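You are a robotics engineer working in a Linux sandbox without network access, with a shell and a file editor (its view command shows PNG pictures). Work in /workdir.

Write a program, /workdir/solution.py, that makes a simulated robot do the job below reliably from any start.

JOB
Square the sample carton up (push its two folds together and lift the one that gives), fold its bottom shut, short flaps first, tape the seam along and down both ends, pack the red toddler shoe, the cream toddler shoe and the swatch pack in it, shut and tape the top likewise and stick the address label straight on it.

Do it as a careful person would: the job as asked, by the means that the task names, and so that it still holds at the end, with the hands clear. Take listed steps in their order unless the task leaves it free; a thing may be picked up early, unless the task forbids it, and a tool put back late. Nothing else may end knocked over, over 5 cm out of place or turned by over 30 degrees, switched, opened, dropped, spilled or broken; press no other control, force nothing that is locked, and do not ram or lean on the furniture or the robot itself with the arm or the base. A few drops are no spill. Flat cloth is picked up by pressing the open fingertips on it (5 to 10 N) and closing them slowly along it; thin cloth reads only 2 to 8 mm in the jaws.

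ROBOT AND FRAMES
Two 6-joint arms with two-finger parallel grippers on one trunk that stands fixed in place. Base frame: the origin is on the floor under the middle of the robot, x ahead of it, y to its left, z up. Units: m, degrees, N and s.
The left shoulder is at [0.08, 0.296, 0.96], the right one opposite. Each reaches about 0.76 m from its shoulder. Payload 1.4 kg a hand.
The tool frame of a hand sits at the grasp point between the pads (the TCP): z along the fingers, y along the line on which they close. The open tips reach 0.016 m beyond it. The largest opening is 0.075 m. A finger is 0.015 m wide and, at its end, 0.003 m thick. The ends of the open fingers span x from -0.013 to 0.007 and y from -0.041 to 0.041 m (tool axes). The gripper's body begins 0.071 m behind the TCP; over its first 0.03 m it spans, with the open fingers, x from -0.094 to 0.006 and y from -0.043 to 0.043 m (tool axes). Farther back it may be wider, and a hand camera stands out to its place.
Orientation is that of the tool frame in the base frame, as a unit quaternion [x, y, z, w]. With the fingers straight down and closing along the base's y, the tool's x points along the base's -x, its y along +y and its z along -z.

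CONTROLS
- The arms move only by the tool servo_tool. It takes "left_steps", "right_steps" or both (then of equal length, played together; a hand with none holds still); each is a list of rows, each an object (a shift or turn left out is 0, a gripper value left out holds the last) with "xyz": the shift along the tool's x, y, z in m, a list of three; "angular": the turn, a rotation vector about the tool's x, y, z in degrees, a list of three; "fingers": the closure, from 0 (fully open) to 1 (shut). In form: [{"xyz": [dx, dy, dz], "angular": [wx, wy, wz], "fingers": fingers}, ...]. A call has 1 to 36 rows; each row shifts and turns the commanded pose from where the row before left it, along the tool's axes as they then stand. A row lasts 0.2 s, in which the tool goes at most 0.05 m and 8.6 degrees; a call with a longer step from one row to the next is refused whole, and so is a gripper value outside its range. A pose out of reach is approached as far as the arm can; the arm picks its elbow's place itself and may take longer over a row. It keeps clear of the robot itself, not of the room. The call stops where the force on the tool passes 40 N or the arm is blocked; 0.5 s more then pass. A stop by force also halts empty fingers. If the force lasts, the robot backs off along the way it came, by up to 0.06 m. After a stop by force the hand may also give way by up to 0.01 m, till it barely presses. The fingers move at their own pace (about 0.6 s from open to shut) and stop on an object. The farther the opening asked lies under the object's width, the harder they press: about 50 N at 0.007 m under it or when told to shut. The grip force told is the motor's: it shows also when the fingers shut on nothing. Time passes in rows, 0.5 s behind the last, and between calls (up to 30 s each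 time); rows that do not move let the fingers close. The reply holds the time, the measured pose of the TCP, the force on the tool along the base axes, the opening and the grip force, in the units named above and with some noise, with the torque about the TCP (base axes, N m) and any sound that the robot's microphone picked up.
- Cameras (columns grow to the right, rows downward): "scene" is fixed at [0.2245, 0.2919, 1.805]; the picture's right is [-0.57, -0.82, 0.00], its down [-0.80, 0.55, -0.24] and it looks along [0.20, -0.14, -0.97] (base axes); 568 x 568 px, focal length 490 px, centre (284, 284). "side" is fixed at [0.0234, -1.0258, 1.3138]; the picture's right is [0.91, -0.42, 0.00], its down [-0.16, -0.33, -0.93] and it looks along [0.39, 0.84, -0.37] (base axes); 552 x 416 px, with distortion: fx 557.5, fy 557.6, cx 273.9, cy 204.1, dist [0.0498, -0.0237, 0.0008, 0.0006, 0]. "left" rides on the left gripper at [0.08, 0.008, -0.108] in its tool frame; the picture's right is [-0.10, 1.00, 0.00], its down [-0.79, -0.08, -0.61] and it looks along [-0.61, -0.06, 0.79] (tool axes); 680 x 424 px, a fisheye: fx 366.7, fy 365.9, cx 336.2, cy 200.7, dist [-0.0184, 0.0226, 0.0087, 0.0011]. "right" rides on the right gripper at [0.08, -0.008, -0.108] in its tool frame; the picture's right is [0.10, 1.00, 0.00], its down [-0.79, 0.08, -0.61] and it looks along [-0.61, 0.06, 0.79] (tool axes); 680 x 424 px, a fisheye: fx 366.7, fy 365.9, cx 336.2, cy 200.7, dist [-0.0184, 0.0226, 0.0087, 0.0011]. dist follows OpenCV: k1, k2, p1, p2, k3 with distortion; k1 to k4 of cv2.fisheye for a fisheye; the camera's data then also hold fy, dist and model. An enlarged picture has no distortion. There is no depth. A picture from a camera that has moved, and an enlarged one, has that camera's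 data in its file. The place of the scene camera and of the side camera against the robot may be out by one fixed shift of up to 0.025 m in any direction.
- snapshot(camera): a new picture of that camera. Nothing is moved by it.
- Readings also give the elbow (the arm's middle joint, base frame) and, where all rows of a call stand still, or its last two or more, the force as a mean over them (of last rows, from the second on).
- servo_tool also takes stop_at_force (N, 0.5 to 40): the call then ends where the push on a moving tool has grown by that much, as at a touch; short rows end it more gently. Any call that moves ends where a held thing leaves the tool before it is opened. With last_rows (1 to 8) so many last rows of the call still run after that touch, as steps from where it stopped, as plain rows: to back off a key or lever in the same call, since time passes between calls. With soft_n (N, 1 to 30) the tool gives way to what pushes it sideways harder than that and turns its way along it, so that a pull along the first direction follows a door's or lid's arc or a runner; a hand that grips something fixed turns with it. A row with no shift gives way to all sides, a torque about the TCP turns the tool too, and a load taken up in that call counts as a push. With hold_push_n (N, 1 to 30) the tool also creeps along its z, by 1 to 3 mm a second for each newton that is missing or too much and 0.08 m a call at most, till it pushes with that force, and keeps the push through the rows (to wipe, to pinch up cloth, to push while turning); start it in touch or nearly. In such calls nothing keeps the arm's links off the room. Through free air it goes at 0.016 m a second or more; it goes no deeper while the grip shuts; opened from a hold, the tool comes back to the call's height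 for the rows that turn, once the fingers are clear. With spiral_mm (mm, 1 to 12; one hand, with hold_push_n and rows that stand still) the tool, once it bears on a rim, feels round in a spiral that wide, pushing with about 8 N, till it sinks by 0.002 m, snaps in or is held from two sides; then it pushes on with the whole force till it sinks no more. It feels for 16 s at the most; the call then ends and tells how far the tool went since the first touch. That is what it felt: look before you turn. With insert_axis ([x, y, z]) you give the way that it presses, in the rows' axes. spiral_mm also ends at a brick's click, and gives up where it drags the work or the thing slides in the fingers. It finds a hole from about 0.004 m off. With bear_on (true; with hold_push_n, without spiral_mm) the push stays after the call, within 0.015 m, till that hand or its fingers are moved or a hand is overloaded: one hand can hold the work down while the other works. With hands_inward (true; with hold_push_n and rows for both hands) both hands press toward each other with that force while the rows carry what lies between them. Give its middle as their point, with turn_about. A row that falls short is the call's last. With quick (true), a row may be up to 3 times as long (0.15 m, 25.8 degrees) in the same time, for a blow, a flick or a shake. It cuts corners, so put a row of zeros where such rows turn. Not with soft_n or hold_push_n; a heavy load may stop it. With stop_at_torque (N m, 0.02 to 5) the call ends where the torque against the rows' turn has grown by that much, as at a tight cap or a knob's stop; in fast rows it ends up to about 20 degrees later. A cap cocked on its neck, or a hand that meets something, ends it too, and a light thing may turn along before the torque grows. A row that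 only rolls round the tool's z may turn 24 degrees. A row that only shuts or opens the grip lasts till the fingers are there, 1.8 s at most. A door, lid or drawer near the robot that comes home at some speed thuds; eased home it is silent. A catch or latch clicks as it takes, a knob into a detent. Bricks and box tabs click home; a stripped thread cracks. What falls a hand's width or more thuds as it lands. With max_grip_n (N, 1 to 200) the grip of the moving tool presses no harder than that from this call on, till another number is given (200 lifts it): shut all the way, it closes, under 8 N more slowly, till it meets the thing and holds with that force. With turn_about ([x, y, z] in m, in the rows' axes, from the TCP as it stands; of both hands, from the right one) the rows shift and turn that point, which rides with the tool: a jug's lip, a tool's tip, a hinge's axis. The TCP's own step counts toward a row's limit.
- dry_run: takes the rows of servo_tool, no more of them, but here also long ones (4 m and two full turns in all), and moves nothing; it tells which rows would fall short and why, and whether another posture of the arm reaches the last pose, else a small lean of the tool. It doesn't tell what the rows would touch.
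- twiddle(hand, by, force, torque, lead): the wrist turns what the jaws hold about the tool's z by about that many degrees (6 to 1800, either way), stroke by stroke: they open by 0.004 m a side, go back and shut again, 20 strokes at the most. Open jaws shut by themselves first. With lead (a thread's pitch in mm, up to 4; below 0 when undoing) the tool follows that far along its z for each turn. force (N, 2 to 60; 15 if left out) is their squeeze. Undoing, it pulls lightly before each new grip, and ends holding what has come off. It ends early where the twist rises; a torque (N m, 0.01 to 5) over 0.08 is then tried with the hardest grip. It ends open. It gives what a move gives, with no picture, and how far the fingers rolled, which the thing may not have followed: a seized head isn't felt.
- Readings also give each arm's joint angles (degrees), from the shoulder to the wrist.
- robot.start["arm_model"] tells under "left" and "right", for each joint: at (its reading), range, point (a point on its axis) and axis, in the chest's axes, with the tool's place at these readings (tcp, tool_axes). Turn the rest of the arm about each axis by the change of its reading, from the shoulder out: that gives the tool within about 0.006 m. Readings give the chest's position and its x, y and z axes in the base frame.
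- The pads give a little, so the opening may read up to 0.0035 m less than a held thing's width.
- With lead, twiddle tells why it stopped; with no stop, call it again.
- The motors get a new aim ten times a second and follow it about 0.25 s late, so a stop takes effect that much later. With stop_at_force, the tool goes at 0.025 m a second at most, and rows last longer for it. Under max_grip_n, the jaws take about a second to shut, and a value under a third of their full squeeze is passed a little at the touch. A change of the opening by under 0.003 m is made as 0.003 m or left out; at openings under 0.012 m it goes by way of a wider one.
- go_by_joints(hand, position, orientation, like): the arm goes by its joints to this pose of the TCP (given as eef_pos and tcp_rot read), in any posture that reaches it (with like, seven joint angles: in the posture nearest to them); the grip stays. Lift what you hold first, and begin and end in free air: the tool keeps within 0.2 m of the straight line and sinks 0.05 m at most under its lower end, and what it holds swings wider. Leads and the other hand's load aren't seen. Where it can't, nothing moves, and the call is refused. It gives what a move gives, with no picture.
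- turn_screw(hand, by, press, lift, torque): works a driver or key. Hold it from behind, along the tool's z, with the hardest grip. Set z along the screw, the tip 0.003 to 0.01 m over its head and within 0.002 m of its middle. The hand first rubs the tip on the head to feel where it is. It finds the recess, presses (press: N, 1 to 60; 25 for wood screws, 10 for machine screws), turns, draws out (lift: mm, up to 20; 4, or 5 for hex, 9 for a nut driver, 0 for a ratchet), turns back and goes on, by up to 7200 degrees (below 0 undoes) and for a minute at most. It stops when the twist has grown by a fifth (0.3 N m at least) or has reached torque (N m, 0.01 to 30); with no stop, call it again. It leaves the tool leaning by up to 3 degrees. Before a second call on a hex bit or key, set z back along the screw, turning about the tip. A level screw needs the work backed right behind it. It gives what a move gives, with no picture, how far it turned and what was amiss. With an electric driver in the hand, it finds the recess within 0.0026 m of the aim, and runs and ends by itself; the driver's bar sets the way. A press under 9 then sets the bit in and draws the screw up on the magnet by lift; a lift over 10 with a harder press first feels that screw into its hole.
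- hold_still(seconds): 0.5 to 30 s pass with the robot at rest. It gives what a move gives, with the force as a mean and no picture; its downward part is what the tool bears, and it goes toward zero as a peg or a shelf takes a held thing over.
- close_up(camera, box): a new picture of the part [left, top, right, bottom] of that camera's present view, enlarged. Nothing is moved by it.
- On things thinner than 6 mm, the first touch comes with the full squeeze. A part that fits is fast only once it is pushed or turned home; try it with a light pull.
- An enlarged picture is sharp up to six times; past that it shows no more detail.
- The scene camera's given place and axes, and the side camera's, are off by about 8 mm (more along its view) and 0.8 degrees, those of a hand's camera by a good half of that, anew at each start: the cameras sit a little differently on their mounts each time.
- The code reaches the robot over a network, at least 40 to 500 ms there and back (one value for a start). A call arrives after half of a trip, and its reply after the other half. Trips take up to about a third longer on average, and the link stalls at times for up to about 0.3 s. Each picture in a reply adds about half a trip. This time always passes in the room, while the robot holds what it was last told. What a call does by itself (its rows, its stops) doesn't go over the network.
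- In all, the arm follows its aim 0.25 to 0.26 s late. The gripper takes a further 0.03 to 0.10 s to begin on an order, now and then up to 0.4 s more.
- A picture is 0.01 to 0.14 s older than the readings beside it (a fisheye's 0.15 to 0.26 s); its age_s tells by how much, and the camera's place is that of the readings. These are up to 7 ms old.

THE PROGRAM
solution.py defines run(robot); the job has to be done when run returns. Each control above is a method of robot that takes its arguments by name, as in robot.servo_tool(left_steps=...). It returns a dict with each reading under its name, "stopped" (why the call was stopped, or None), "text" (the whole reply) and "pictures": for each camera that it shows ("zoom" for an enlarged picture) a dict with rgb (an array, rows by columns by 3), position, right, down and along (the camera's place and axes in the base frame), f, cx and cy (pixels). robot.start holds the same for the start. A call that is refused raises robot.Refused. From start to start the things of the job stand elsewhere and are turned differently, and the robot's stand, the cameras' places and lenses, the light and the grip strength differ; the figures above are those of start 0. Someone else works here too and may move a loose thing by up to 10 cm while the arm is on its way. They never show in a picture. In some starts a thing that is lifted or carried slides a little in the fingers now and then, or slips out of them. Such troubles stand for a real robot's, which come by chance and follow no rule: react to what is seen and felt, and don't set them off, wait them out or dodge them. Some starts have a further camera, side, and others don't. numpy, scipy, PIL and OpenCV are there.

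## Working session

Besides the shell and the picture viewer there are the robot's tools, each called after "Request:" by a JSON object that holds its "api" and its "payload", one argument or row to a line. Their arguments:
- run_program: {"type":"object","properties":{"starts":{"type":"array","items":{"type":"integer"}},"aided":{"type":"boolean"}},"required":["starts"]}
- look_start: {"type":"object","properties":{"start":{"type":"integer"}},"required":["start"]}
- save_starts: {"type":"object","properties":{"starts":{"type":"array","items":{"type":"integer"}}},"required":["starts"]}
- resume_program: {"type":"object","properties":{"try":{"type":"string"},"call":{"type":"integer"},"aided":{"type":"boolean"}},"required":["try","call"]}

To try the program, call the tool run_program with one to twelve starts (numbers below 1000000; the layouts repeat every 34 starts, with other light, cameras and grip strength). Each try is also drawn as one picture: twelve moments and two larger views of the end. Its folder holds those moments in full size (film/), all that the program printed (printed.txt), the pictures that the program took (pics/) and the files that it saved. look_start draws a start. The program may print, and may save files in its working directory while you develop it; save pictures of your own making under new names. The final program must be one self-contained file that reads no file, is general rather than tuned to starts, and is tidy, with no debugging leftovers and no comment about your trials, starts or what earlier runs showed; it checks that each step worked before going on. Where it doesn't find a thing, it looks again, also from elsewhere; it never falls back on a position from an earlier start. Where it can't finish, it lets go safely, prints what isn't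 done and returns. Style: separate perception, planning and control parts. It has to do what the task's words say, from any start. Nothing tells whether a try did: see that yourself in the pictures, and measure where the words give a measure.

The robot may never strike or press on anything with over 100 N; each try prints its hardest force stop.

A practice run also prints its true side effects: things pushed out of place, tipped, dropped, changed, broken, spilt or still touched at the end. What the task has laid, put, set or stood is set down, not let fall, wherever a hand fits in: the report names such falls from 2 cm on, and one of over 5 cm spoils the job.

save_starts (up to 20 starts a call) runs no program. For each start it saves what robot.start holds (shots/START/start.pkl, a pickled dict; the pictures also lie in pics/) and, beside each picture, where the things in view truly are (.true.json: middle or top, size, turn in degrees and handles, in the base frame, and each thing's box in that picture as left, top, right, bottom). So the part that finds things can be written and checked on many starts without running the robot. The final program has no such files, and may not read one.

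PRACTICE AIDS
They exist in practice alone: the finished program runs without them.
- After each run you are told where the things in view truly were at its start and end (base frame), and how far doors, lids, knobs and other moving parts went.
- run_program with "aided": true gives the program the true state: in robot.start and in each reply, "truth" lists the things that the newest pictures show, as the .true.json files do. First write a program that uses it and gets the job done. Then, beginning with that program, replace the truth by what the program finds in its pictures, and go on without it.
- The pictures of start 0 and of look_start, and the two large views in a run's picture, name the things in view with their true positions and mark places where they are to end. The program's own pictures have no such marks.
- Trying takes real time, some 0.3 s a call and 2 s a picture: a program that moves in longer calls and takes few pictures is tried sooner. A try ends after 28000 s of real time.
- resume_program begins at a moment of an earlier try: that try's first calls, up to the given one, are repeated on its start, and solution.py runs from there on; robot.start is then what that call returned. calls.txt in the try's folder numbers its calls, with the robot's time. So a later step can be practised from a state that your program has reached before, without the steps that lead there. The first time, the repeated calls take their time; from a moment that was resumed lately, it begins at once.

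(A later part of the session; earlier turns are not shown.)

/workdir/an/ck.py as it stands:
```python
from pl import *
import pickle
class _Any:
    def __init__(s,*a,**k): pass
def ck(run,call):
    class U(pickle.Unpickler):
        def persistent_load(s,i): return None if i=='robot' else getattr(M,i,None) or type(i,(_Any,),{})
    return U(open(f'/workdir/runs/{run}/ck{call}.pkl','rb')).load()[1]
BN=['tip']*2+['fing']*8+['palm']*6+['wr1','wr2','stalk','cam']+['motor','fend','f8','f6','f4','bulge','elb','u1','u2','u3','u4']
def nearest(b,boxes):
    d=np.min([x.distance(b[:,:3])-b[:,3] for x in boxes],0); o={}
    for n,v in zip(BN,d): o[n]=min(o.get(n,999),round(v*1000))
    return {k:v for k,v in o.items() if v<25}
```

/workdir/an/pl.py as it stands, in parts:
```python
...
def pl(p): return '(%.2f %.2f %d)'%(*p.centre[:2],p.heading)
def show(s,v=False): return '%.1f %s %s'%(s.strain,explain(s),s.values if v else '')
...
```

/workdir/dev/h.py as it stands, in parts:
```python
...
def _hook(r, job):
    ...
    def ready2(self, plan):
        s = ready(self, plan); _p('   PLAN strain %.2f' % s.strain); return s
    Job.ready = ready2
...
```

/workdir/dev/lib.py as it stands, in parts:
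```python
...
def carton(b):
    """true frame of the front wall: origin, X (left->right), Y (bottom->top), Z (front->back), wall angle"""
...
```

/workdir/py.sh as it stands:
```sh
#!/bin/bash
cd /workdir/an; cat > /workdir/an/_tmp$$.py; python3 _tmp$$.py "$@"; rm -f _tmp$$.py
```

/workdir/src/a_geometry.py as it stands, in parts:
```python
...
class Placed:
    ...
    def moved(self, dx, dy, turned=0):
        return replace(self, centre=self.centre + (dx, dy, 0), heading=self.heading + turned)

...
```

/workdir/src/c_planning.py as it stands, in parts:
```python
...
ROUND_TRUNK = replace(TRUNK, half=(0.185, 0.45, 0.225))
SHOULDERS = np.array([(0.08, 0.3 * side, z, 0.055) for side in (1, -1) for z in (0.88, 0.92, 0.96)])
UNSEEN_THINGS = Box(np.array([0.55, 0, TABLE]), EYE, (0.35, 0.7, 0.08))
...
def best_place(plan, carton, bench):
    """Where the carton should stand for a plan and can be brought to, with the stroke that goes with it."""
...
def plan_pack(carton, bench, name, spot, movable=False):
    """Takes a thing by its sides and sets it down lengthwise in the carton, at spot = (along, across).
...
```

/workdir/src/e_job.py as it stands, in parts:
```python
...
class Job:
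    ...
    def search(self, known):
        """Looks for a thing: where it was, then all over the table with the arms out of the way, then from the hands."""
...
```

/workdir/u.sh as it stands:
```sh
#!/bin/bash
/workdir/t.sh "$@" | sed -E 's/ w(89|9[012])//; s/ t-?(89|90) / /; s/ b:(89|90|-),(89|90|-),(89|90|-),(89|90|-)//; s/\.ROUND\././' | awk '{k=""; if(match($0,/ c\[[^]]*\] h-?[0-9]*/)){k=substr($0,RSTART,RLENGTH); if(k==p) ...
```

```bash
cd /workdir && sed -i 's/0.3 \* side, z, 0.055) for side/0.3 * side, z, 0.064) for side/' src/c_planning.py && ./py.sh <<'E'
from ck import *
import re
from functools import partial
for s in (71,83):
    c=re.search(r'=== 10.*call (\d+)',open('../runs/051_start%d/trace.txt'%s).read())[1]; j=ck('051_start%d'%s,c); print(j.bench.edge)
    for h in (-89,-115,-62):
        b=plan_pack(j.carton.moved(0,0,h-j.carton.heading),j.bench,'red shoe',(.041,.034),movable=True); print(pl(b.place),round(b.cost,1),show(b,1))
    print(pl(best_place(partial(plan_pack,name='red shoe',spot=(.041,.034)),j.carton,j.bench).place))
E
for s in 68 71 72 73 83; do ./u.sh 051 $s 200 420 '===|PLAN|handle.WORK' | sed -n '/=== 8/,/=== 12/p' | sed -E 's/^=== ([0-9]+).*/|\1/; s/.*WORK.* (c\[.*h-?[0-9]+).*/\1/; s/ PLAN strain//' | tr '\n' ' '; echo; done
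```

```text
(np.float64(0.07500000000000011), np.float64(0.20824999999999974))
(0.35 -0.07 -75) 0.5 0.5  {'tilt': 23.0, 'inner_tilt': 9.0, 'lean': 0.225, 'grip': -0.011, 'level': 8.0, 'inset': 0.019, 'flip': 0}
(0.34 -0.08 -76) 0.5 0.4  {'tilt': 21.0, 'inner_tilt': 10.0, 'lean': 0.0, 'grip': -0.011, 'level': 6.0, 'inset': 0.016, 'flip': 0}
(0.35 -0.07 -71) 0.4 0.4  {'tilt': 19.0, 'inner_tilt': 9.0, 'lean': -0.0, 'grip': -0.016, 'level': 6.0, 'inset': 0.016, 'flip': 0}
(0.35 -0.07 -71)
(np.float64(0.05000000000000007), np.float64(0.21199999999999974))
(0.35 -0.07 -74) 0.5 0.4  {'tilt': 23.0, 'inner_tilt': 8.0, 'lean': 0.005, 'grip': -0.016, 'level': 8.0, 'inset': 0.022, 'flip': 0}
(0.34 -0.08 -76) 0.5 0.4  {'tilt': 24.0, 'inner_tilt': 10.0, 'lean': -0.011, 'grip': -0.013, 'level': 7.0, 'inset': 0.016, 'flip': 0}
(0.36 -0.06 -70) 0.4 0.4  {'tilt': 23.0, 'inner_tilt': 8.0, 'lean': -0.032, 'grip': -0.018, 'level': 7.0, 'inset': 0.018, 'flip': 0}
(0.36 -0.06 -70)
|8  0.41  0.34  0.34 |9 c[436 -73 792] h143 c[455 -40 796] h-121 c[459 -60 793] h-81 c[438 -64 792] h-86 |10 c[410 -7 792] h-94  0.15 |11  0.11 |12 
|8  0.03 |9 c[402 -132 792] h149 c[399 -127 795] h-121 c[401 -128 792] h-88 |10  1.77  1.75  0.98 c[355 -70 792] h-61  0.35 |11  0.15 |12 
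|8 c[455 2 792] h87  0.32 |9 c[460 -7 792] h145 c[474 23 793] h-121 c[485 -2 792] h-82 c[454 -3 792] h-92 |10  0.15 |11  0.14  0.16 |12 
|8  0.51 c[379 -70 792] h88  0.22 |9 c[378 -85 792] h148 c[373 -85 792] h-121 c[374 -80 792] h-86 |10 c[375 -50 792] h-89  0.37 |11  0.09 |12 
|8  0.03 |9 c[410 -126 792] h147 c[404 -121 793] h-124 c[405 -120 792] h-94 |10  1.72  1.71  1.72 
```

```bash
cd /workdir && wc src/*.py
```

```text
   355   1744  13435 src/a_geometry.py
   475   2905  25816 src/b_perception.py
   728   5333  42666 src/c_planning.py
   194   1124  10129 src/d_control.py
   540   2212  24121 src/e_job.py
  2292  13318 116167 total
```

```bash
cd /workdir && cat src/d_control.py
```

```text
# ======================================================================================================
# CONTROL
# ======================================================================================================

JOINT_FRICTION = np.array([0.33, 0.9, 0.85, 0.85, 0.8, 0.85])
JOINT_STIFFNESS = np.radians([80, 80, 80, 10, 10, 10.0])
ROWS_PER_CALL, ROW_SHIFT, ROW_TURN = 36, 0.049, 8.5
SLIGHT_LACK = 0.022


class Blocked(Trouble):
    """A move ended before its last row."""


class Arms:
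    """Drives the soft arms: each command leads its aim by what joint friction, pushes and loads take away."""

    def __init__(self, robot):
        self.robot = robot
        self.reading = robot.start
        self.heard = ''
        self.error = {hand: (np.zeros(6), ZERO) for hand in SIDE}
        self.command, self.doubt, self.sense, self.aim = {}, {}, {}, {}
        for hand in SIDE:
            self.aim[hand] = Aim(ZERO, EYE, self.opening(hand))
            self._restart(hand)

    def read_pose(self, hand):
        return np.array(self.reading[hand + '_eef_pos']), Rotation.from_quat(self.reading[hand + '_tcp_rot']).as_matrix()

    def pose(self, hand):
        """Pose of the tool, with the measured error of the readings taken out."""
        offsets, shift = self.error[hand]
        tcp, axes, _, _ = forward(hand, self.joints(hand) + offsets)
        return tcp + shift, axes

    def point(self, hand):
        """Where the aimed point of the tool has got to."""
        tcp, axes = self.pose(hand)
        return tcp + axes @ self.aim[hand].at

    def lag(self, hand):
        return self.aim[hand].point - self.point(hand)

    def joints(self, hand):
        return np.delete(self.reading[hand + '_joint angles'], 2)

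    def true_joints(self, hand):
        """The joint angles with which a flawless arm would have the tool's pose."""
        return inverse(hand, *self.pose(hand))[0]

    def correct(self, error):
        """Takes up each arm's measured joint offsets and shift."""
        self.error = error
        for hand in SIDE:
            tcp, axes = self.pose(hand)
            self.aim[hand] = Aim(tcp, axes, self.aim[hand].opening, at=ZERO)

    def opening(self, hand):
        return self.reading[hand + '_grip_width']

    def wait(self, seconds):
        self.reading = self.robot.hold_still(seconds=seconds)

    def grip(self, hand, opening, force=200):
        self.aim[hand] = replace(self.aim[hand], opening=opening)
        self.reading = self.robot.servo_tool(**{hand + '_steps': [{'fingers': 1 - opening / FULL_OPENING}]}, max_grip_n=force)

    def settle(self, *hands):
        """Takes out what free hands still lack of their aims."""
        for _ in range(2):
            late = [hand for hand in hands if np.linalg.norm(self.lag(hand)) > 0.0025]
            for hand in late:
                self.doubt[hand] += 3
            if late:
                self.move({hand: [self.aim[hand]] for hand in late})

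    def where(self, hand):
        """The aim at which the hand would rest where it is."""
        return replace(self.aim[hand], point=self.point(hand), axes=self.pose(hand)[1], push=ZERO)

    def work(self, paths, step=0.012, swing=5):
        """Moves hands that are in touch with something."""
        self.move(paths, step, swing, free=False)

    def move(self, paths, step=0.03, swing=7, free=True):
        """Takes the hands through their lists of aims in step with each other."""
        self.heard = ''
        for _ in range(4):
            paths = self._play(self._sample(paths, step, swing), free)
            if not paths:
                return
        raise Blocked('the fingers keep catching')

    def _play(self, fine, free):
        """Gives the aims that remain if the robot stops because open fingers have lost touch with the work."""
        leads = {hand: self._lead(hand, aims, free) for hand, aims in fine.items()}
        poses = {hand: list(zip(*forward(hand, lead[0])[:2], [aim.opening for aim in fine[hand]])) for hand, lead in leads.items()}
        goals = [dict(zip(poses, together)) for together in zip(*poses.values())]
        done = 0
        while done <= len(goals):
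            rows = list(itertools.islice(self._rows(goals + goals[-1:], done), ROWS_PER_CALL))
            played, lost = self._send([row for _, row in rows])
            done = (math.floor if played == ROWS_PER_CALL else math.ceil)(rows[played - 1][0])
            if lost and not fine.get(lost, [self.aim[lost]])[-1].opening:
                raise Blocked('what the fingers held has left them')
            if lost:
                return {hand: aims[min(done, len(aims)) - 1:] for hand, aims in fine.items()}
        for hand, (commands, expected, sense) in leads.items():
            self.aim[hand], self.sense[hand] = fine[hand][-1], sense
            self.doubt[hand] += 0.25
            if free and np.allclose(self.command[hand][0], poses[hand][-1][0]):
                trust = self.doubt[hand] / (self.doubt[hand] + 1)
                self.doubt[hand] *= 1 - trust
                self.command[hand] = forward(hand, commands[-1] + trust * np.clip(self.joints(hand) - expected, -2.5, 2.5))[:2]
        return None

    def _rows(self, goals, first):
        """Poses no more than a row apart, each with the number of goals that are reached by then."""
        last = dict(self.command)
        for index in range(first, len(goals)):
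            legs = {hand: (*last[hand][:2], *pose) for hand, pose in goals[index].items()}
            count = math.ceil(max(max(np.linalg.norm(p1 - p0) / ROW_SHIFT, angle_between(r0, r1) / ROW_TURN, 1)
                                  for p0, r0, p1, r1, _ in legs.values()))
            for share in np.arange(1, count + 1) / count:
                yield index + share, {hand: (p0 + (p1 - p0) * share, slerp(r0, r1, share), opening)
                                      for hand, (p0, r0, p1, r1, opening) in legs.items()}
            last = goals[index]

    def _send(self, rows):
        """One call. Tells how many rows were played, for a row that falls short is the last, and which hand lost its hold."""
        before, steps = [self.command] + rows, {hand + '_steps': [] for hand in rows[0]}
        for last, row in zip(before, rows):
            for hand, (tcp, axes, opening) in row.items():
                back = last[hand][1].T
                steps[hand + '_steps'].append({'xyz': (back @ (tcp - last[hand][0])).tolist(), 'angular': rotvec(back @ axes).tolist(),
                                               'fingers': float(np.clip(1 - opening / FULL_OPENING, 0, 1))})
        self.reading = self.robot.servo_tool(**steps)
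        text, reason = self.reading['text'], self.reading['stopped']
        self.heard += ' '.join(line for line in text.splitlines() if 'heard' in line)
        if reason:
            for hand in SIDE:
                self._restart(hand)
            lost = re.search(r'row (\d+) \((left|right) hand\): the held thing left', reason)
            if not lost:
                raise Blocked(reason)
            return int(lost[1]), lost[2]
        short = re.findall(r'(left|right) hand out of reach.*?row (\d+).*?short by ([\d.]+) m', text)
        played = min([int(row) for _, row, _ in short] + [len(rows)])
        self.command = {**self.command, **{hand: pose[:2] for hand, pose in rows[played - 1].items()}}
        for hand, _, lack in short:
            (p0, r0), (p1, r1) = before[played - 1][hand][:2], self.command[hand]
            back = min((float(lack) + 1e-4) / (np.linalg.norm(p1 - p0) + 1e-4), 1)
            self.command[hand], self.doubt[hand] = (p1 + (p0 - p1) * back, slerp(r1, r0, back)), 9.0
        if any(float(lack) > SLIGHT_LACK for _, _, lack in short):
            self.aim = {hand: self.where(hand) for hand in SIDE}
            raise Blocked('the aim is out of reach')
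        return played, None

    def _restart(self, hand):
        """Takes up the place where the hand stands as its command."""
        self.command[hand], self.doubt[hand], self.sense[hand] = self.read_pose(hand), 9.0, np.zeros(6)
        self.aim[hand] = self.where(hand)

    def _sample(self, paths, step, swing):
        fine = {hand: [self.aim[hand]] for hand in paths}
        for index in range(max(len(path) for path in paths.values())):
            legs = {hand: (fine[hand][-1], path[min(index, len(path) - 1)]) for hand, path in paths.items()}
            count = max(max(np.linalg.norm(goal.tcp - start.tcp) / step, angle_between(start.axes, goal.axes) / swing,
                            np.linalg.norm(goal.push - start.push) / 4, abs(goal.weight - start.weight) / 0.5, 1)
                        for start, goal in legs.values())
            count = math.ceil(count - 1e-3)
            for hand, (start, goal) in legs.items():
                fine[hand] += [start.toward(goal, (row + 1) / count) for row in range(count)]
        return fine

    def _lead(self, hand, aims, free):
        """Joint commands for the aims, where the joints should then end, and which way each last turned."""
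        offsets, shift = self.error[hand]
        wanted = inverse(hand, np.array([aim.tcp - shift for aim in aims]), np.array([aim.axes for aim in aims]))[0] - offsets
        wanted = wanted.clip(JOINT_LOW + 1, JOINT_HIGH - 1)
        expected, sense, commands = self.joints(hand) if free else wanted[0], self.sense[hand], []
        for index, aim in enumerate(aims):
            change = wanted[max(index, 1)] - expected
            moving = np.abs(change) > (0.12 if free else 0.03)
            sense = np.where(moving, np.sign(change), sense)
            if index:
                expected = np.where(moving, wanted[index], expected)
            lift = UP * aim.weight
            wrench = np.r_[aim.push + lift, np.cross(aim.axes @ aim.at, aim.push) + np.cross(aim.axes @ aim.weight_at, lift)]
            give = jacobian(hand, wanted[index]).T @ wrench / JOINT_STIFFNESS if wrench.any() else 0
            commands.append(np.clip(expected + JOINT_FRICTION * sense + give, JOINT_LOW + 0.3, JOINT_HIGH - 0.3))
        return np.array(commands), expected, sense
```

```bash
cd /workdir && cat src/e_job.py
```

```text
# ======================================================================================================
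# JOB
# ======================================================================================================

FINDERS = {'gun': find_gun, 'label': find_label_on_feeder, 'red shoe': find_red_shoe, 'cream shoe': find_cream_shoe,
           'swatch pack': find_swatch}
SIGHTS = ((25, 30, 0), (0, 12, 0), (-5, 5, 45), (25, 10, 90), (5, 30, 90))
TRIES = 4


def retried(step):
    """A step that is begun anew after a mishap."""
    def tries(job, *arguments):
        for _ in range(TRIES - 1):
            try:
                return step(job, *arguments)
            except Trouble as trouble:
                print(f'Trying again: {trouble}.')
                job.let_go()
                if job.carton:
                    job.see_carton(job.carton, *job.hoped)
        return step(job, *arguments)

    return tries


@dataclass
class Held:
    """A thing in a hand, with the phases by which it was taken and balls round it."""
    name: str
    hand: str
    phases: dict
    balls: np.ndarray


class Job:
    def __init__(self, robot):
        self.arms, self.eyes = Arms(robot), Eyes(robot)
        self.bench = Bench((0, 1), {})
        self.carton = self.station = self.held = None
        self.hoped = []
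        self.leg_rips = 0

    def steps(self):
        return [('find the things', self.survey),
                ('square the carton up', self.square),
                ('stand it bottom up', self.stand_up),
                ('fold the short bottom flaps', partial(self.fold_short_flaps, 152)),
                ('fold the long bottom flaps', self.fold_long_flaps),
                ('tape the bottom', self.tape),
                ('lay the carton down', partial(self.tip, True)),
                ('stand it on its bottom', partial(self.tip, False)),
                ('pack the swatch pack', partial(self.pack, 'swatch pack', (0.081, 0))),
                ('turn the free end to the right', self.turn_round),
                ('pack the red shoe', partial(self.pack, 'red shoe', (0.041, 0.034))),
                ('pack the cream shoe', partial(self.pack, 'cream shoe', (0.041, -0.031))),
                ('fold the short top flaps', partial(self.fold_short_flaps, 110)),
                ('fold the long top flaps', self.fold_long_flaps),
                ('tape the top', self.tape),
                ('stick the label on', self.label)]

    # --- Getting about ---

    def load(self, hand):
        return self.held.balls if self.held and self.held.hand == hand else NO_BALLS

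    def balls(self, *hands):
        arms = self.arms
        return np.vstack([arm_balls(hand, arms.true_joints(hand), arms.opening(hand), self.load(hand)) for hand in hands or SIDE])

    def travel(self, goals):
        """Takes hands to their goals round all that stands in the way: together if they can, else one by one."""
        arms = self.arms
        carried = [self.held.name] if self.held and self.held.name != 'label' else []
        boxes = self.bench.boxes(*carried) + (self.carton.boxes() if self.carton else [UNSEEN_THINGS])

        def route(hand, other):
            goal = goals[hand]
            return find_route(hand, arms.true_joints(hand), inverse(hand, goal.tcp, goal.axes)[0].clip(JOINT_LOW, JOINT_HIGH),
                              max(goal.opening, arms.opening(hand)), self.load(hand), boxes, other)

        def swept(hand, way):
            return arm_balls(hand, way, FULL_OPENING, self.load(hand))

        def follow(ways):
            every = 3 if max(np.abs(np.diff(way, axis=0)).max() for way in ways.values()) < 2.5 else 1
            arms.move({hand: [aim_of(hand, joints, goals[hand]) for joints in way[every:-1:every]] + [goals[hand]]
                       for hand, way in ways.items()}, step=0.025 if self.held else 0.04, swing=8)

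        if len(goals) == 2:
            ways = {hand: route(hand, NO_BALLS)[0] for hand in goals}
            gaps = gap_between(*(swept(*item) for item in ways.items()))
            if gaps.min() > min(0.02, gaps[0] - 0.003, gaps[-1] - 0.003):
                return follow(ways)
        for hand in sorted(goals, key=lambda hand: -SIDE[hand] * (goals[hand].tcp - arms.pose(hand)[0])[1]):
            follow({hand: route(hand, self.balls(of_hand(hand, 'right', 'left')))[0]})

    def stand_aside(self, *hands, swing=55):
        self.travel({hand: aside(hand, swing) for hand in hands or SIDE})

    def come(self, paths):
        self.travel({hand: path[0] for hand, path in paths.items()})
        if any(path[1:] for path in paths.values()):
            self.arms.move({hand: path[1:] or path for hand, path in paths.items()}, step=0.018)
        self.arms.settle(*paths)

    def ready(self, plan):
        """The stroke of a plan; the carton is first shifted if the arms have too little room for it where it stands."""
        stroke = plan(self.carton, self.bench)
        if not stroke.sound:
            better = best_place(plan, self.carton, self.bench)
            if better.strain < stroke.strain - 0.15:
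                self.shift(better.place)
                stroke = plan(self.carton, self.bench)
        if stroke.strain > 2:
            raise Trouble('the arms have no room for it')
        return stroke

    def draw_back(self):
        """Both hands stop pushing and leave the work the way their fingers came."""
        def way_out(hand):
            aim = self.arms.where(hand)
            if not self.load(hand).size:
                aim = replace(aim, weight=0.0)
            if isinstance(self.carton, Carton) and self.carton.upper == OPEN and self.carton.hollow().distance(aim.tcp) < -0.015:
                return [aim, aim.shifted(UP * (self.carton.rim + FLAP + 0.05 - aim.tcp[2]))]
            clear = aim.shifted(UP * 0.035 - aim.axes[:, 2] * 0.03)
            return [aim, clear if inverse(hand, clear.tcp, clear.axes)[1] > 0 else aim]

        with suppress(Blocked):
            self.arms.work({hand: way_out(hand) for hand in SIDE})

    def let_go(self):
        """Frees the hands after a mishap; what they still hold goes back to its place."""
        if self.held and not self.holds(self.held.name, self.held.hand):
            self.held = None
        self.draw_back()
        if self.held:
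            self.put_back()
        self.stand_aside()

    # --- Looking ---

    def look(self, centre, radius):
        return self.eyes.zoom(centre, radius, self.balls())

    def hand_view(self, hand):
        return self.eyes.hand_view(hand, self.arms.pose(hand), self.arms.read_pose(hand))

    def see_carton(self, *states):
        """Finds the carton in one of these states, the first being the one expected."""
        self.carton = states[0]
        for swing, radius in ((None, 0.25), (45, 0.28), (85, 0.42)):
            if swing:
                self.stand_aside(swing=swing)
            found = find_carton(self.look(at_height(self.carton.centre, TABLE + 0.08), radius + 0.04 * isinstance(self.carton, FlatCarton)), *states)
            if found:
                self.carton, self.hoped = found, []
                return
        raise Trouble('the carton is not as it should be')

    def search(self, known):
        """Looks for a thing: where it was, then all over the table with the arms out of the way, then from the hands."""
        if known:
            yield self.look(known.centre, 0.2)
        for swing in (95, 60):
            self.stand_aside(swing=swing)
            if known:
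                yield self.look(known.centre, 0.25)
            yield from (self.look(np.array([0.48, y, TABLE]), 0.3) for y in (0.4, 0, -0.4))
        spots = [np.array([x, y, TABLE]) for y in (0.42, 0.17, -0.4) for x in (0.33, 0.46, 0.6)]
        for spot in [known.centre] + spots if known else spots:
            stroke = plan_peek(spot, self.bench, self.carton.boxes())
            if stroke.strain < 1:
                (hand,) = stroke.phases['come']
                self.come(stroke.phases['come'])
                yield self.eyes.from_above(self.hand_view(hand))

    def see_thing(self, name, looks=()):
        for look in itertools.chain(looks, self.search(self.bench.things.get(name))):
            found = FINDERS[name](look)
            if found:
                self.bench.things[name] = found
                return found
        raise Trouble(f'the {name} is nowhere to be seen')

    @retried
    def calibrate(self):
        arms, eyes = self.arms, self.eyes
        for swing in (70, 100):
            self.stand_aside(swing=swing)
            flat = find_flat_carton(eyes.overview(self.balls())) or find_flat_carton(self.look(np.array([0.45, -0.1, TABLE]), 0.4))
            if flat:
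                break
        else:
            raise Trouble('the carton is nowhere to be seen')
        hand_looks = {hand: [] for hand in SIDE}
        for angles in SIGHTS:
            self.come(plan_sight(flat, self.bench, *angles).phases['come'])
            for hand in SIDE:
                hand_looks[hand].append((eyes.as_read(hand), arms.joints(hand)))
        self.stand_aside(swing=95)
        scene_look = self.look(flat.centre, 0.29)
        still = find_carton(scene_look, flat)
        if not still or np.linalg.norm(still.centre - flat.centre) > 0.012:
            raise Trouble('the carton has moved')
        calibration = Calibration(still, scene_look, hand_looks)
        if calibration.solve() < 0.55:
            raise Trouble('the cameras disagree about the carton')
        arms.correct(calibration.arm_error)
        eyes.scene_error, eyes.mount_error = calibration.scene_error, calibration.mount_error
        self.carton = calibration.flat

    def survey(self):
        self.calibrate()
        self.bench.edge = find_table_edge(self.eyes.overview(self.balls()))
        looks = [self.look(np.array([0.46, y, TABLE]), 0.28) for y in (0.32, -0.38)]
        for name in FINDERS:
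            self.see_thing(name, looks)

    # --- Taking things ---

    def holds(self, name, hand):
        return abs(self.arms.opening(hand) - self.bench.things[name].GRIPPED) < 0.011

    def take(self, name, phases, balls):
        arms, (hand,) = self.arms, phases['grasp']
        self.come(phases['reach'])
        arms.move(phases['grasp'], step=0.01)
        if np.linalg.norm(arms.lag(hand)) > 0.014:
            raise Trouble(f'the fingers do not get round the {name}')
        arms.settle(hand)
        arms.grip(hand, 0, self.bench.things[name].SQUEEZE)
        arms.wait(0.5)
        if not self.holds(name, hand):
            arms.grip(hand, phases['grasp'][hand][-1].opening)
            raise Trouble(f'the fingers missed the {name}')
        self.held = Held(name, hand, phases, balls)
        arms.work(phases['lift'], 0.006 if name == 'label' else 0.012)
        if not self.holds(name, hand):
            raise Trouble(f'the {name} slipped out')

    def put_back(self):
        arms, hand = self.arms, self.held.hand
        reach, grasp, lift = (self.held.phases[name][hand][::-1] for name in ('reach', 'grasp', 'lift'))
        self.come({hand: lift})
        arms.work({hand: [replace(grasp[0], opening=0)]}, 0.006)
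        arms.grip(hand, grasp[0].opening)
        self.held = None
        arms.move({hand: grasp + reach}, step=0.02)

    # --- Moving the carton ---

    def handle(self, stroke):
        """Plays a stroke that needs no feeling, and looks at what came of it."""
        come, *work, go = stroke.phases.values()
        self.come(come)
        self.hoped = [stroke.result]
        for paths in work:
            self.arms.work(paths)
        self.arms.move(go, step=0.02)
        self.see_carton(stroke.result, self.carton)

    def drag(self, stroke):
        """Slides the flat carton; the hands lead by as much as its friction holds them back."""
        arms, lead = self.arms, {hand: ZERO for hand in SIDE}
        self.come(stroke.phases['come'])
        arms.work(stroke.phases['press'], 0.006)
        for aims in zip(*stroke.phases['pull'].values()):
            arms.work({hand: [aim.shifted(lead[hand])] for hand, aim in zip(SIDE, aims)})
            lead = {hand: at_height(lead[hand] + 0.7 * (aim.point - arms.point(hand)), 0).clip(-0.045, 0.045) for hand, aim in zip(SIDE, aims)}
        arms.work({hand: [arms.where(hand), arms.where(hand).shifted(UP * 0.08)] for hand in SIDE})
        self.carton = stroke.result
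        self.stand_aside()
        self.see_carton(self.carton)

    @retried
    def shift(self, goal):
        for _ in range(7):
            if abs(goal.heading - self.carton.heading) < 6 and np.linalg.norm((goal.centre - self.carton.centre)[:2]) < 0.014:
                self.carton = replace(self.carton, heading=wrap(self.carton.heading + 90, 180) - 90)
                return
            if isinstance(goal, FlatCarton):
                self.drag(plan_drag(self.carton, self.bench, goal))
            else:
                self.handle(plan_shift(self.carton, self.bench, goal))
        raise Trouble('the carton does not go where it is needed')

    def turn_round(self):
        self.shift(self.carton.moved(0, 0, 180))

    @retried
    def stand_up(self):
        arms = self.arms
        beside_gun = np.array([0.4, self.bench.things['gun'].centre[1] - 0.25, TABLE])
        self.station = plan_tape(Carton(beside_gun, -85, SHUT), self.bench, movable=True).place
        if isinstance(self.carton, FlatCarton) or self.carton.lying:
            self.square()
            stroke = plan_stand(self.carton, self.bench, self.station)
            phases, (hand,) = stroke.phases, stroke.phases['come']
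            self.come(phases['come'])
            self.hoped = [stroke.result, replace(self.carton, shear=-40)]
            arms.move(phases['grasp'], step=0.01)
            arms.settle(hand)
            arms.work(phases['hook'], 0.008)
            arms.grip(hand, 0, 25)
            arms.work(phases['swing'])
            arms.grip(hand, 0.03)
            arms.work(phases['set'], 0.006)
            arms.move(phases['go'], step=0.015)
            self.see_carton(*self.hoped, self.carton)
        if isinstance(self.carton, FlatCarton) or self.carton.lying:
            raise Trouble('the carton did not stand up')

    @retried
    def tip(self, lying):
        if self.carton.lying != lying:
            self.handle(self.ready(partial(plan_tip, goal=self.station)))
        if self.carton.lying != lying:
            raise Trouble('the carton did not turn over')

    # --- Folding ---

    @retried
    def square(self):
        arms = self.arms
        flat = isinstance(self.carton, FlatCarton)
        if not flat and abs(self.carton.shear) < 15:
            return
        stroke = self.ready(plan_square) if flat else plan_square(self.carton.flattened(), self.bench)
        phases, along = stroke.phases, self.carton.along
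        felt = {hand: ZERO for hand in SIDE}
        self.hoped = [stroke.result] + [replace(stroke.result, shear=shear) for shear in (-45, -65)]

        def work(paths, step=0.012):
            arms.work({hand: [aim.shifted(felt[hand]) for aim in path] for hand, path in paths.items()}, step)

        if flat:
            self.come(phases['come'])
            work(phases['touch'], 0.005)
            if any(arms.lag(hand)[2] < -0.015 for hand in SIDE):
                raise Trouble('a fingertip does not get down beside its fold')
            work(phases['close'], 0.005)
            felt = {hand: -along * (arms.lag(hand) @ along) - UP * arms.lag(hand)[2].clip(-0.005, 0.005) for hand in SIDE}
            if abs((felt['left'] - felt['right']) @ along) > 0.022:
                raise Trouble('the fingertips missed the folds')
            work(phases['lift'], 0.005)
            for left, right in zip(*phases['press'].values()):
                if (arms.lag('right') - arms.lag('left')) @ along > 0.04:
                    raise Trouble('the fingertips lost the folds')
                work({'left': [left], 'right': [right]})
                if arms.lag('right')[2] < 0.004:
                    break
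            work(phases['raise'])
            if np.linalg.norm(arms.lag('right') - arms.lag('left')) > 0.05:
                raise Trouble('the fold did not give')
            work(phases['open'])
            work(phases['regrip'])
        else:
            self.come({hand: [path[-1].shifted(UP * up) for up in (0.1, 0.003)] for hand, path in phases['regrip'].items()})
        for name in ('erect', 'bear', 'yield', 'overbend'):
            work(phases[name], 0.02 if name == 'yield' else 0.012)
        arms.wait(14)
        work(phases['ease'])
        arms.move(phases['go'])
        self.see_carton(*self.hoped, self.carton)
        if isinstance(self.carton, FlatCarton) or abs(self.carton.shear) > 15:
            raise Trouble('the carton is not square')

    def fold(self, stroke):
        """Folds flaps and keeps them down for a while, so that they spring back less."""
        arms = self.arms
        *work, (_, ease), (_, go) = stroke.phases.items()
        self.hoped = [stroke.result]
        for name, paths in work:
            (self.come if name.startswith('come') else arms.work)(paths)
            if any(arms.lag(hand) @ arms.aim[hand].push > 0.025 * np.linalg.norm(arms.aim[hand].push) for hand in SIDE):
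                raise Trouble('a flap does not go down')
        arms.wait(14)
        arms.work(ease)
        arms.move(go, step=0.02)
        self.see_carton(stroke.result)

    @retried
    def fold_short_flaps(self, bend):
        if self.carton.upper == self.carton.lower == OPEN:
            self.handle(plan_bend(self.carton, self.bench))
        self.fold(self.ready(partial(plan_short_flaps, bend=bend)))

    @retried
    def fold_long_flaps(self):
        """Where short flaps stay down by themselves, the simpler way is tried first."""
        short, near, _ = self.carton.upper
        if not near:
            stroke = self.ready(plan_long_flaps if short > 90 else plan_straddle)
            self.carton = replace(self.carton, upper=(min(short, 80), 0, 0))
            self.fold(stroke)

    # --- Taping ---

    def tape(self):
        """Two strips that overlap in the middle of the seam, each running down one end."""
        self.leg_rips = 0
        self.tape_left_half()
        self.turn_round()
        self.leg_rips = 0
        self.tape_left_half()

    @retried
    def tape_left_half(self):
        arms = self.arms
        self.stand_aside('left')
        self.see_thing('gun')
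        stroke = self.ready(plan_tape)
        hold, make_phases = stroke.result
        self.take('gun', stroke.phases, stroke.load)
        phases, across, astray = make_phases(self.carton, hold), self.carton.across, ZERO

        def roll(paths):
            """Moves the roller and steers it back onto the seam; tells whether tape was heard to unroll."""
            nonlocal astray
            arms.work({**paths, 'left': [aim.shifted(astray) for aim in paths['left']]}, 0.006, 3)
            astray = across * np.clip((astray + 0.6 * (self.carton.centre - arms.point('left'))) @ across, -0.012, 0.012)
            if np.linalg.norm(arms.lag('left')) > 0.035:
                raise Trouble('the roller has left the carton')
            return 'rip' in arms.heard

        self.come(phases['come'])
        arms.work(phases['hold'], 0.006)
        if arms.lag('right')[2] < -0.014:
            raise Trouble('the flaps do not shut')
        self.hoped, self.carton = [self.carton], replace(self.carton, upper=SHUT, shear=0.0)
        self.come(phases['over'])
        for name in ('press', 'seam', 'end', 'round'):
            roll(phases[name])
        self.leg_rips += roll(phases['lean']) + sum(roll({'left': [aim]}) for aim in phases['leg']['left'])
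        if self.leg_rips < 3:
            again = phases['leg']['left'][-2::-1] + phases['lean']['left'] + phases['leg']['left']
            self.leg_rips += sum(roll({'left': [replace(aim, push=aim.push * 1.3)]}) for aim in again)
        arms.work(phases['ease'])
        arms.work(phases['cut'], 0.015)
        arms.move(phases['go'], step=0.02)
        arms.work(phases['release'], 0.008)
        self.put_back()
        self.see_carton(self.carton, *self.hoped)
        if self.carton.upper != SHUT or not all(taped(self.look(self.carton.middle, 0.2), self.carton, self.carton.top)[:6]):
            raise Trouble('the tape does not cover the seam')
        if self.leg_rips < 2:
            raise Trouble('the tape does not run down the end')

    # --- Packing and labelling ---

    @retried
    def pack(self, name, spot):
        arms = self.arms
        self.stand_aside(swing=95)
        if self.carton.hollow().distance(self.see_thing(name).centre) < 0:
            del self.bench.things[name]
            return
        stroke = self.ready(partial(plan_pack, name=name, spot=spot))
        phases = stroke.phases
        self.stand_aside('right', swing=95)

        def near_end():
            (tcp, axes), hold = arms.pose('left'), stroke.result
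            length, _, height = self.bench.things[name].SIZE
            return self.hand_view('left'), tcp + axes @ (hold.middle + hold.axes @ (0.022 - length / 2, 0, -height / 2))

        self.take(name, phases, stroke.load)
        lifted = near_end()
        self.come(phases['over'])
        if is_background([lifted, near_end()]):
            raise Trouble(f'the {name} is held too near its end')
        for aim in phases['lower']['left']:
            arms.move({'left': [aim]}, step=0.012)
            if arms.lag('left')[2] < -0.015 and arms.point('left')[2] > TABLE + 0.065:
                raise Trouble(f'the {name} does not go in')
        arms.work(phases['set'], 0.004)
        if not self.holds(name, 'left'):
            raise Trouble(f'the {name} slipped out')
        arms.grip('left', phases['go']['left'][0].opening)
        self.held = None
        del self.bench.things[name]
        arms.work(phases['go'], 0.015)
        self.see_carton(self.carton)

    @retried
    def stick_label(self):
        arms = self.arms
        self.stand_aside(swing=95)
        self.see_thing('label')
        stroke = self.ready(plan_label)
        phases = stroke.phases
        self.stand_aside('left')
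        self.take('label', phases, np.array([[0, 0, 0.06, 0.05]]))
        self.come(phases['over'])
        hanging, laid = stroke.result
        seen = find_label_over_carton(self.look(hanging.centre, 0.17), hanging)
        if not seen and find_label_on_feeder(self.look(self.bench.things['label'].centre, 0.22)):
            self.held = None
            raise Trouble('the fingers missed the label')
        if seen:
            back = yaw(hanging.heading - seen.heading)
            for name in ('lay', 'touch', 'go'):
                phases[name] = {'right': [replace(aim, point=hanging.centre + back @ (aim.point - seen.centre), axes=back @ aim.axes)
                                          for aim in phases[name]['right']]}
        self.held.balls = NO_BALLS
        arms.move(phases['lay'], step=0.008)
        arms.settle('right')
        arms.work(phases['touch'])
        self.come(phases['near'])
        arms.work(phases['pin'], 0.006)
        arms.grip('right', 0.011)
        self.held = None
        arms.work(phases['go'], 0.006)
        arms.work(phases['dab'])
        self.stand_aside()
        return laid

    def label(self):
        laid = self.stick_label()
        self.see_carton(self.carton)
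        seen = find_label_over_carton(self.look(laid.centre, 0.17), laid)
        if not seen or abs(wrap(seen.heading - self.carton.heading, 180)) > 8:
            raise Trouble('the label does not sit straight on the carton')


def run(robot):
    job = Job(robot)
    steps = job.steps()
    for done, (_, step) in enumerate(steps):
        try:
            step()
        except (Trouble, robot.Refused) as trouble:
            with suppress(Trouble, robot.Refused):
                job.let_go()
            print(f'Stopped: {trouble}. Not done: {", ".join(name for name, _ in steps[done:])}.')
            return
    print('The carton is packed, taped and labelled.')
```

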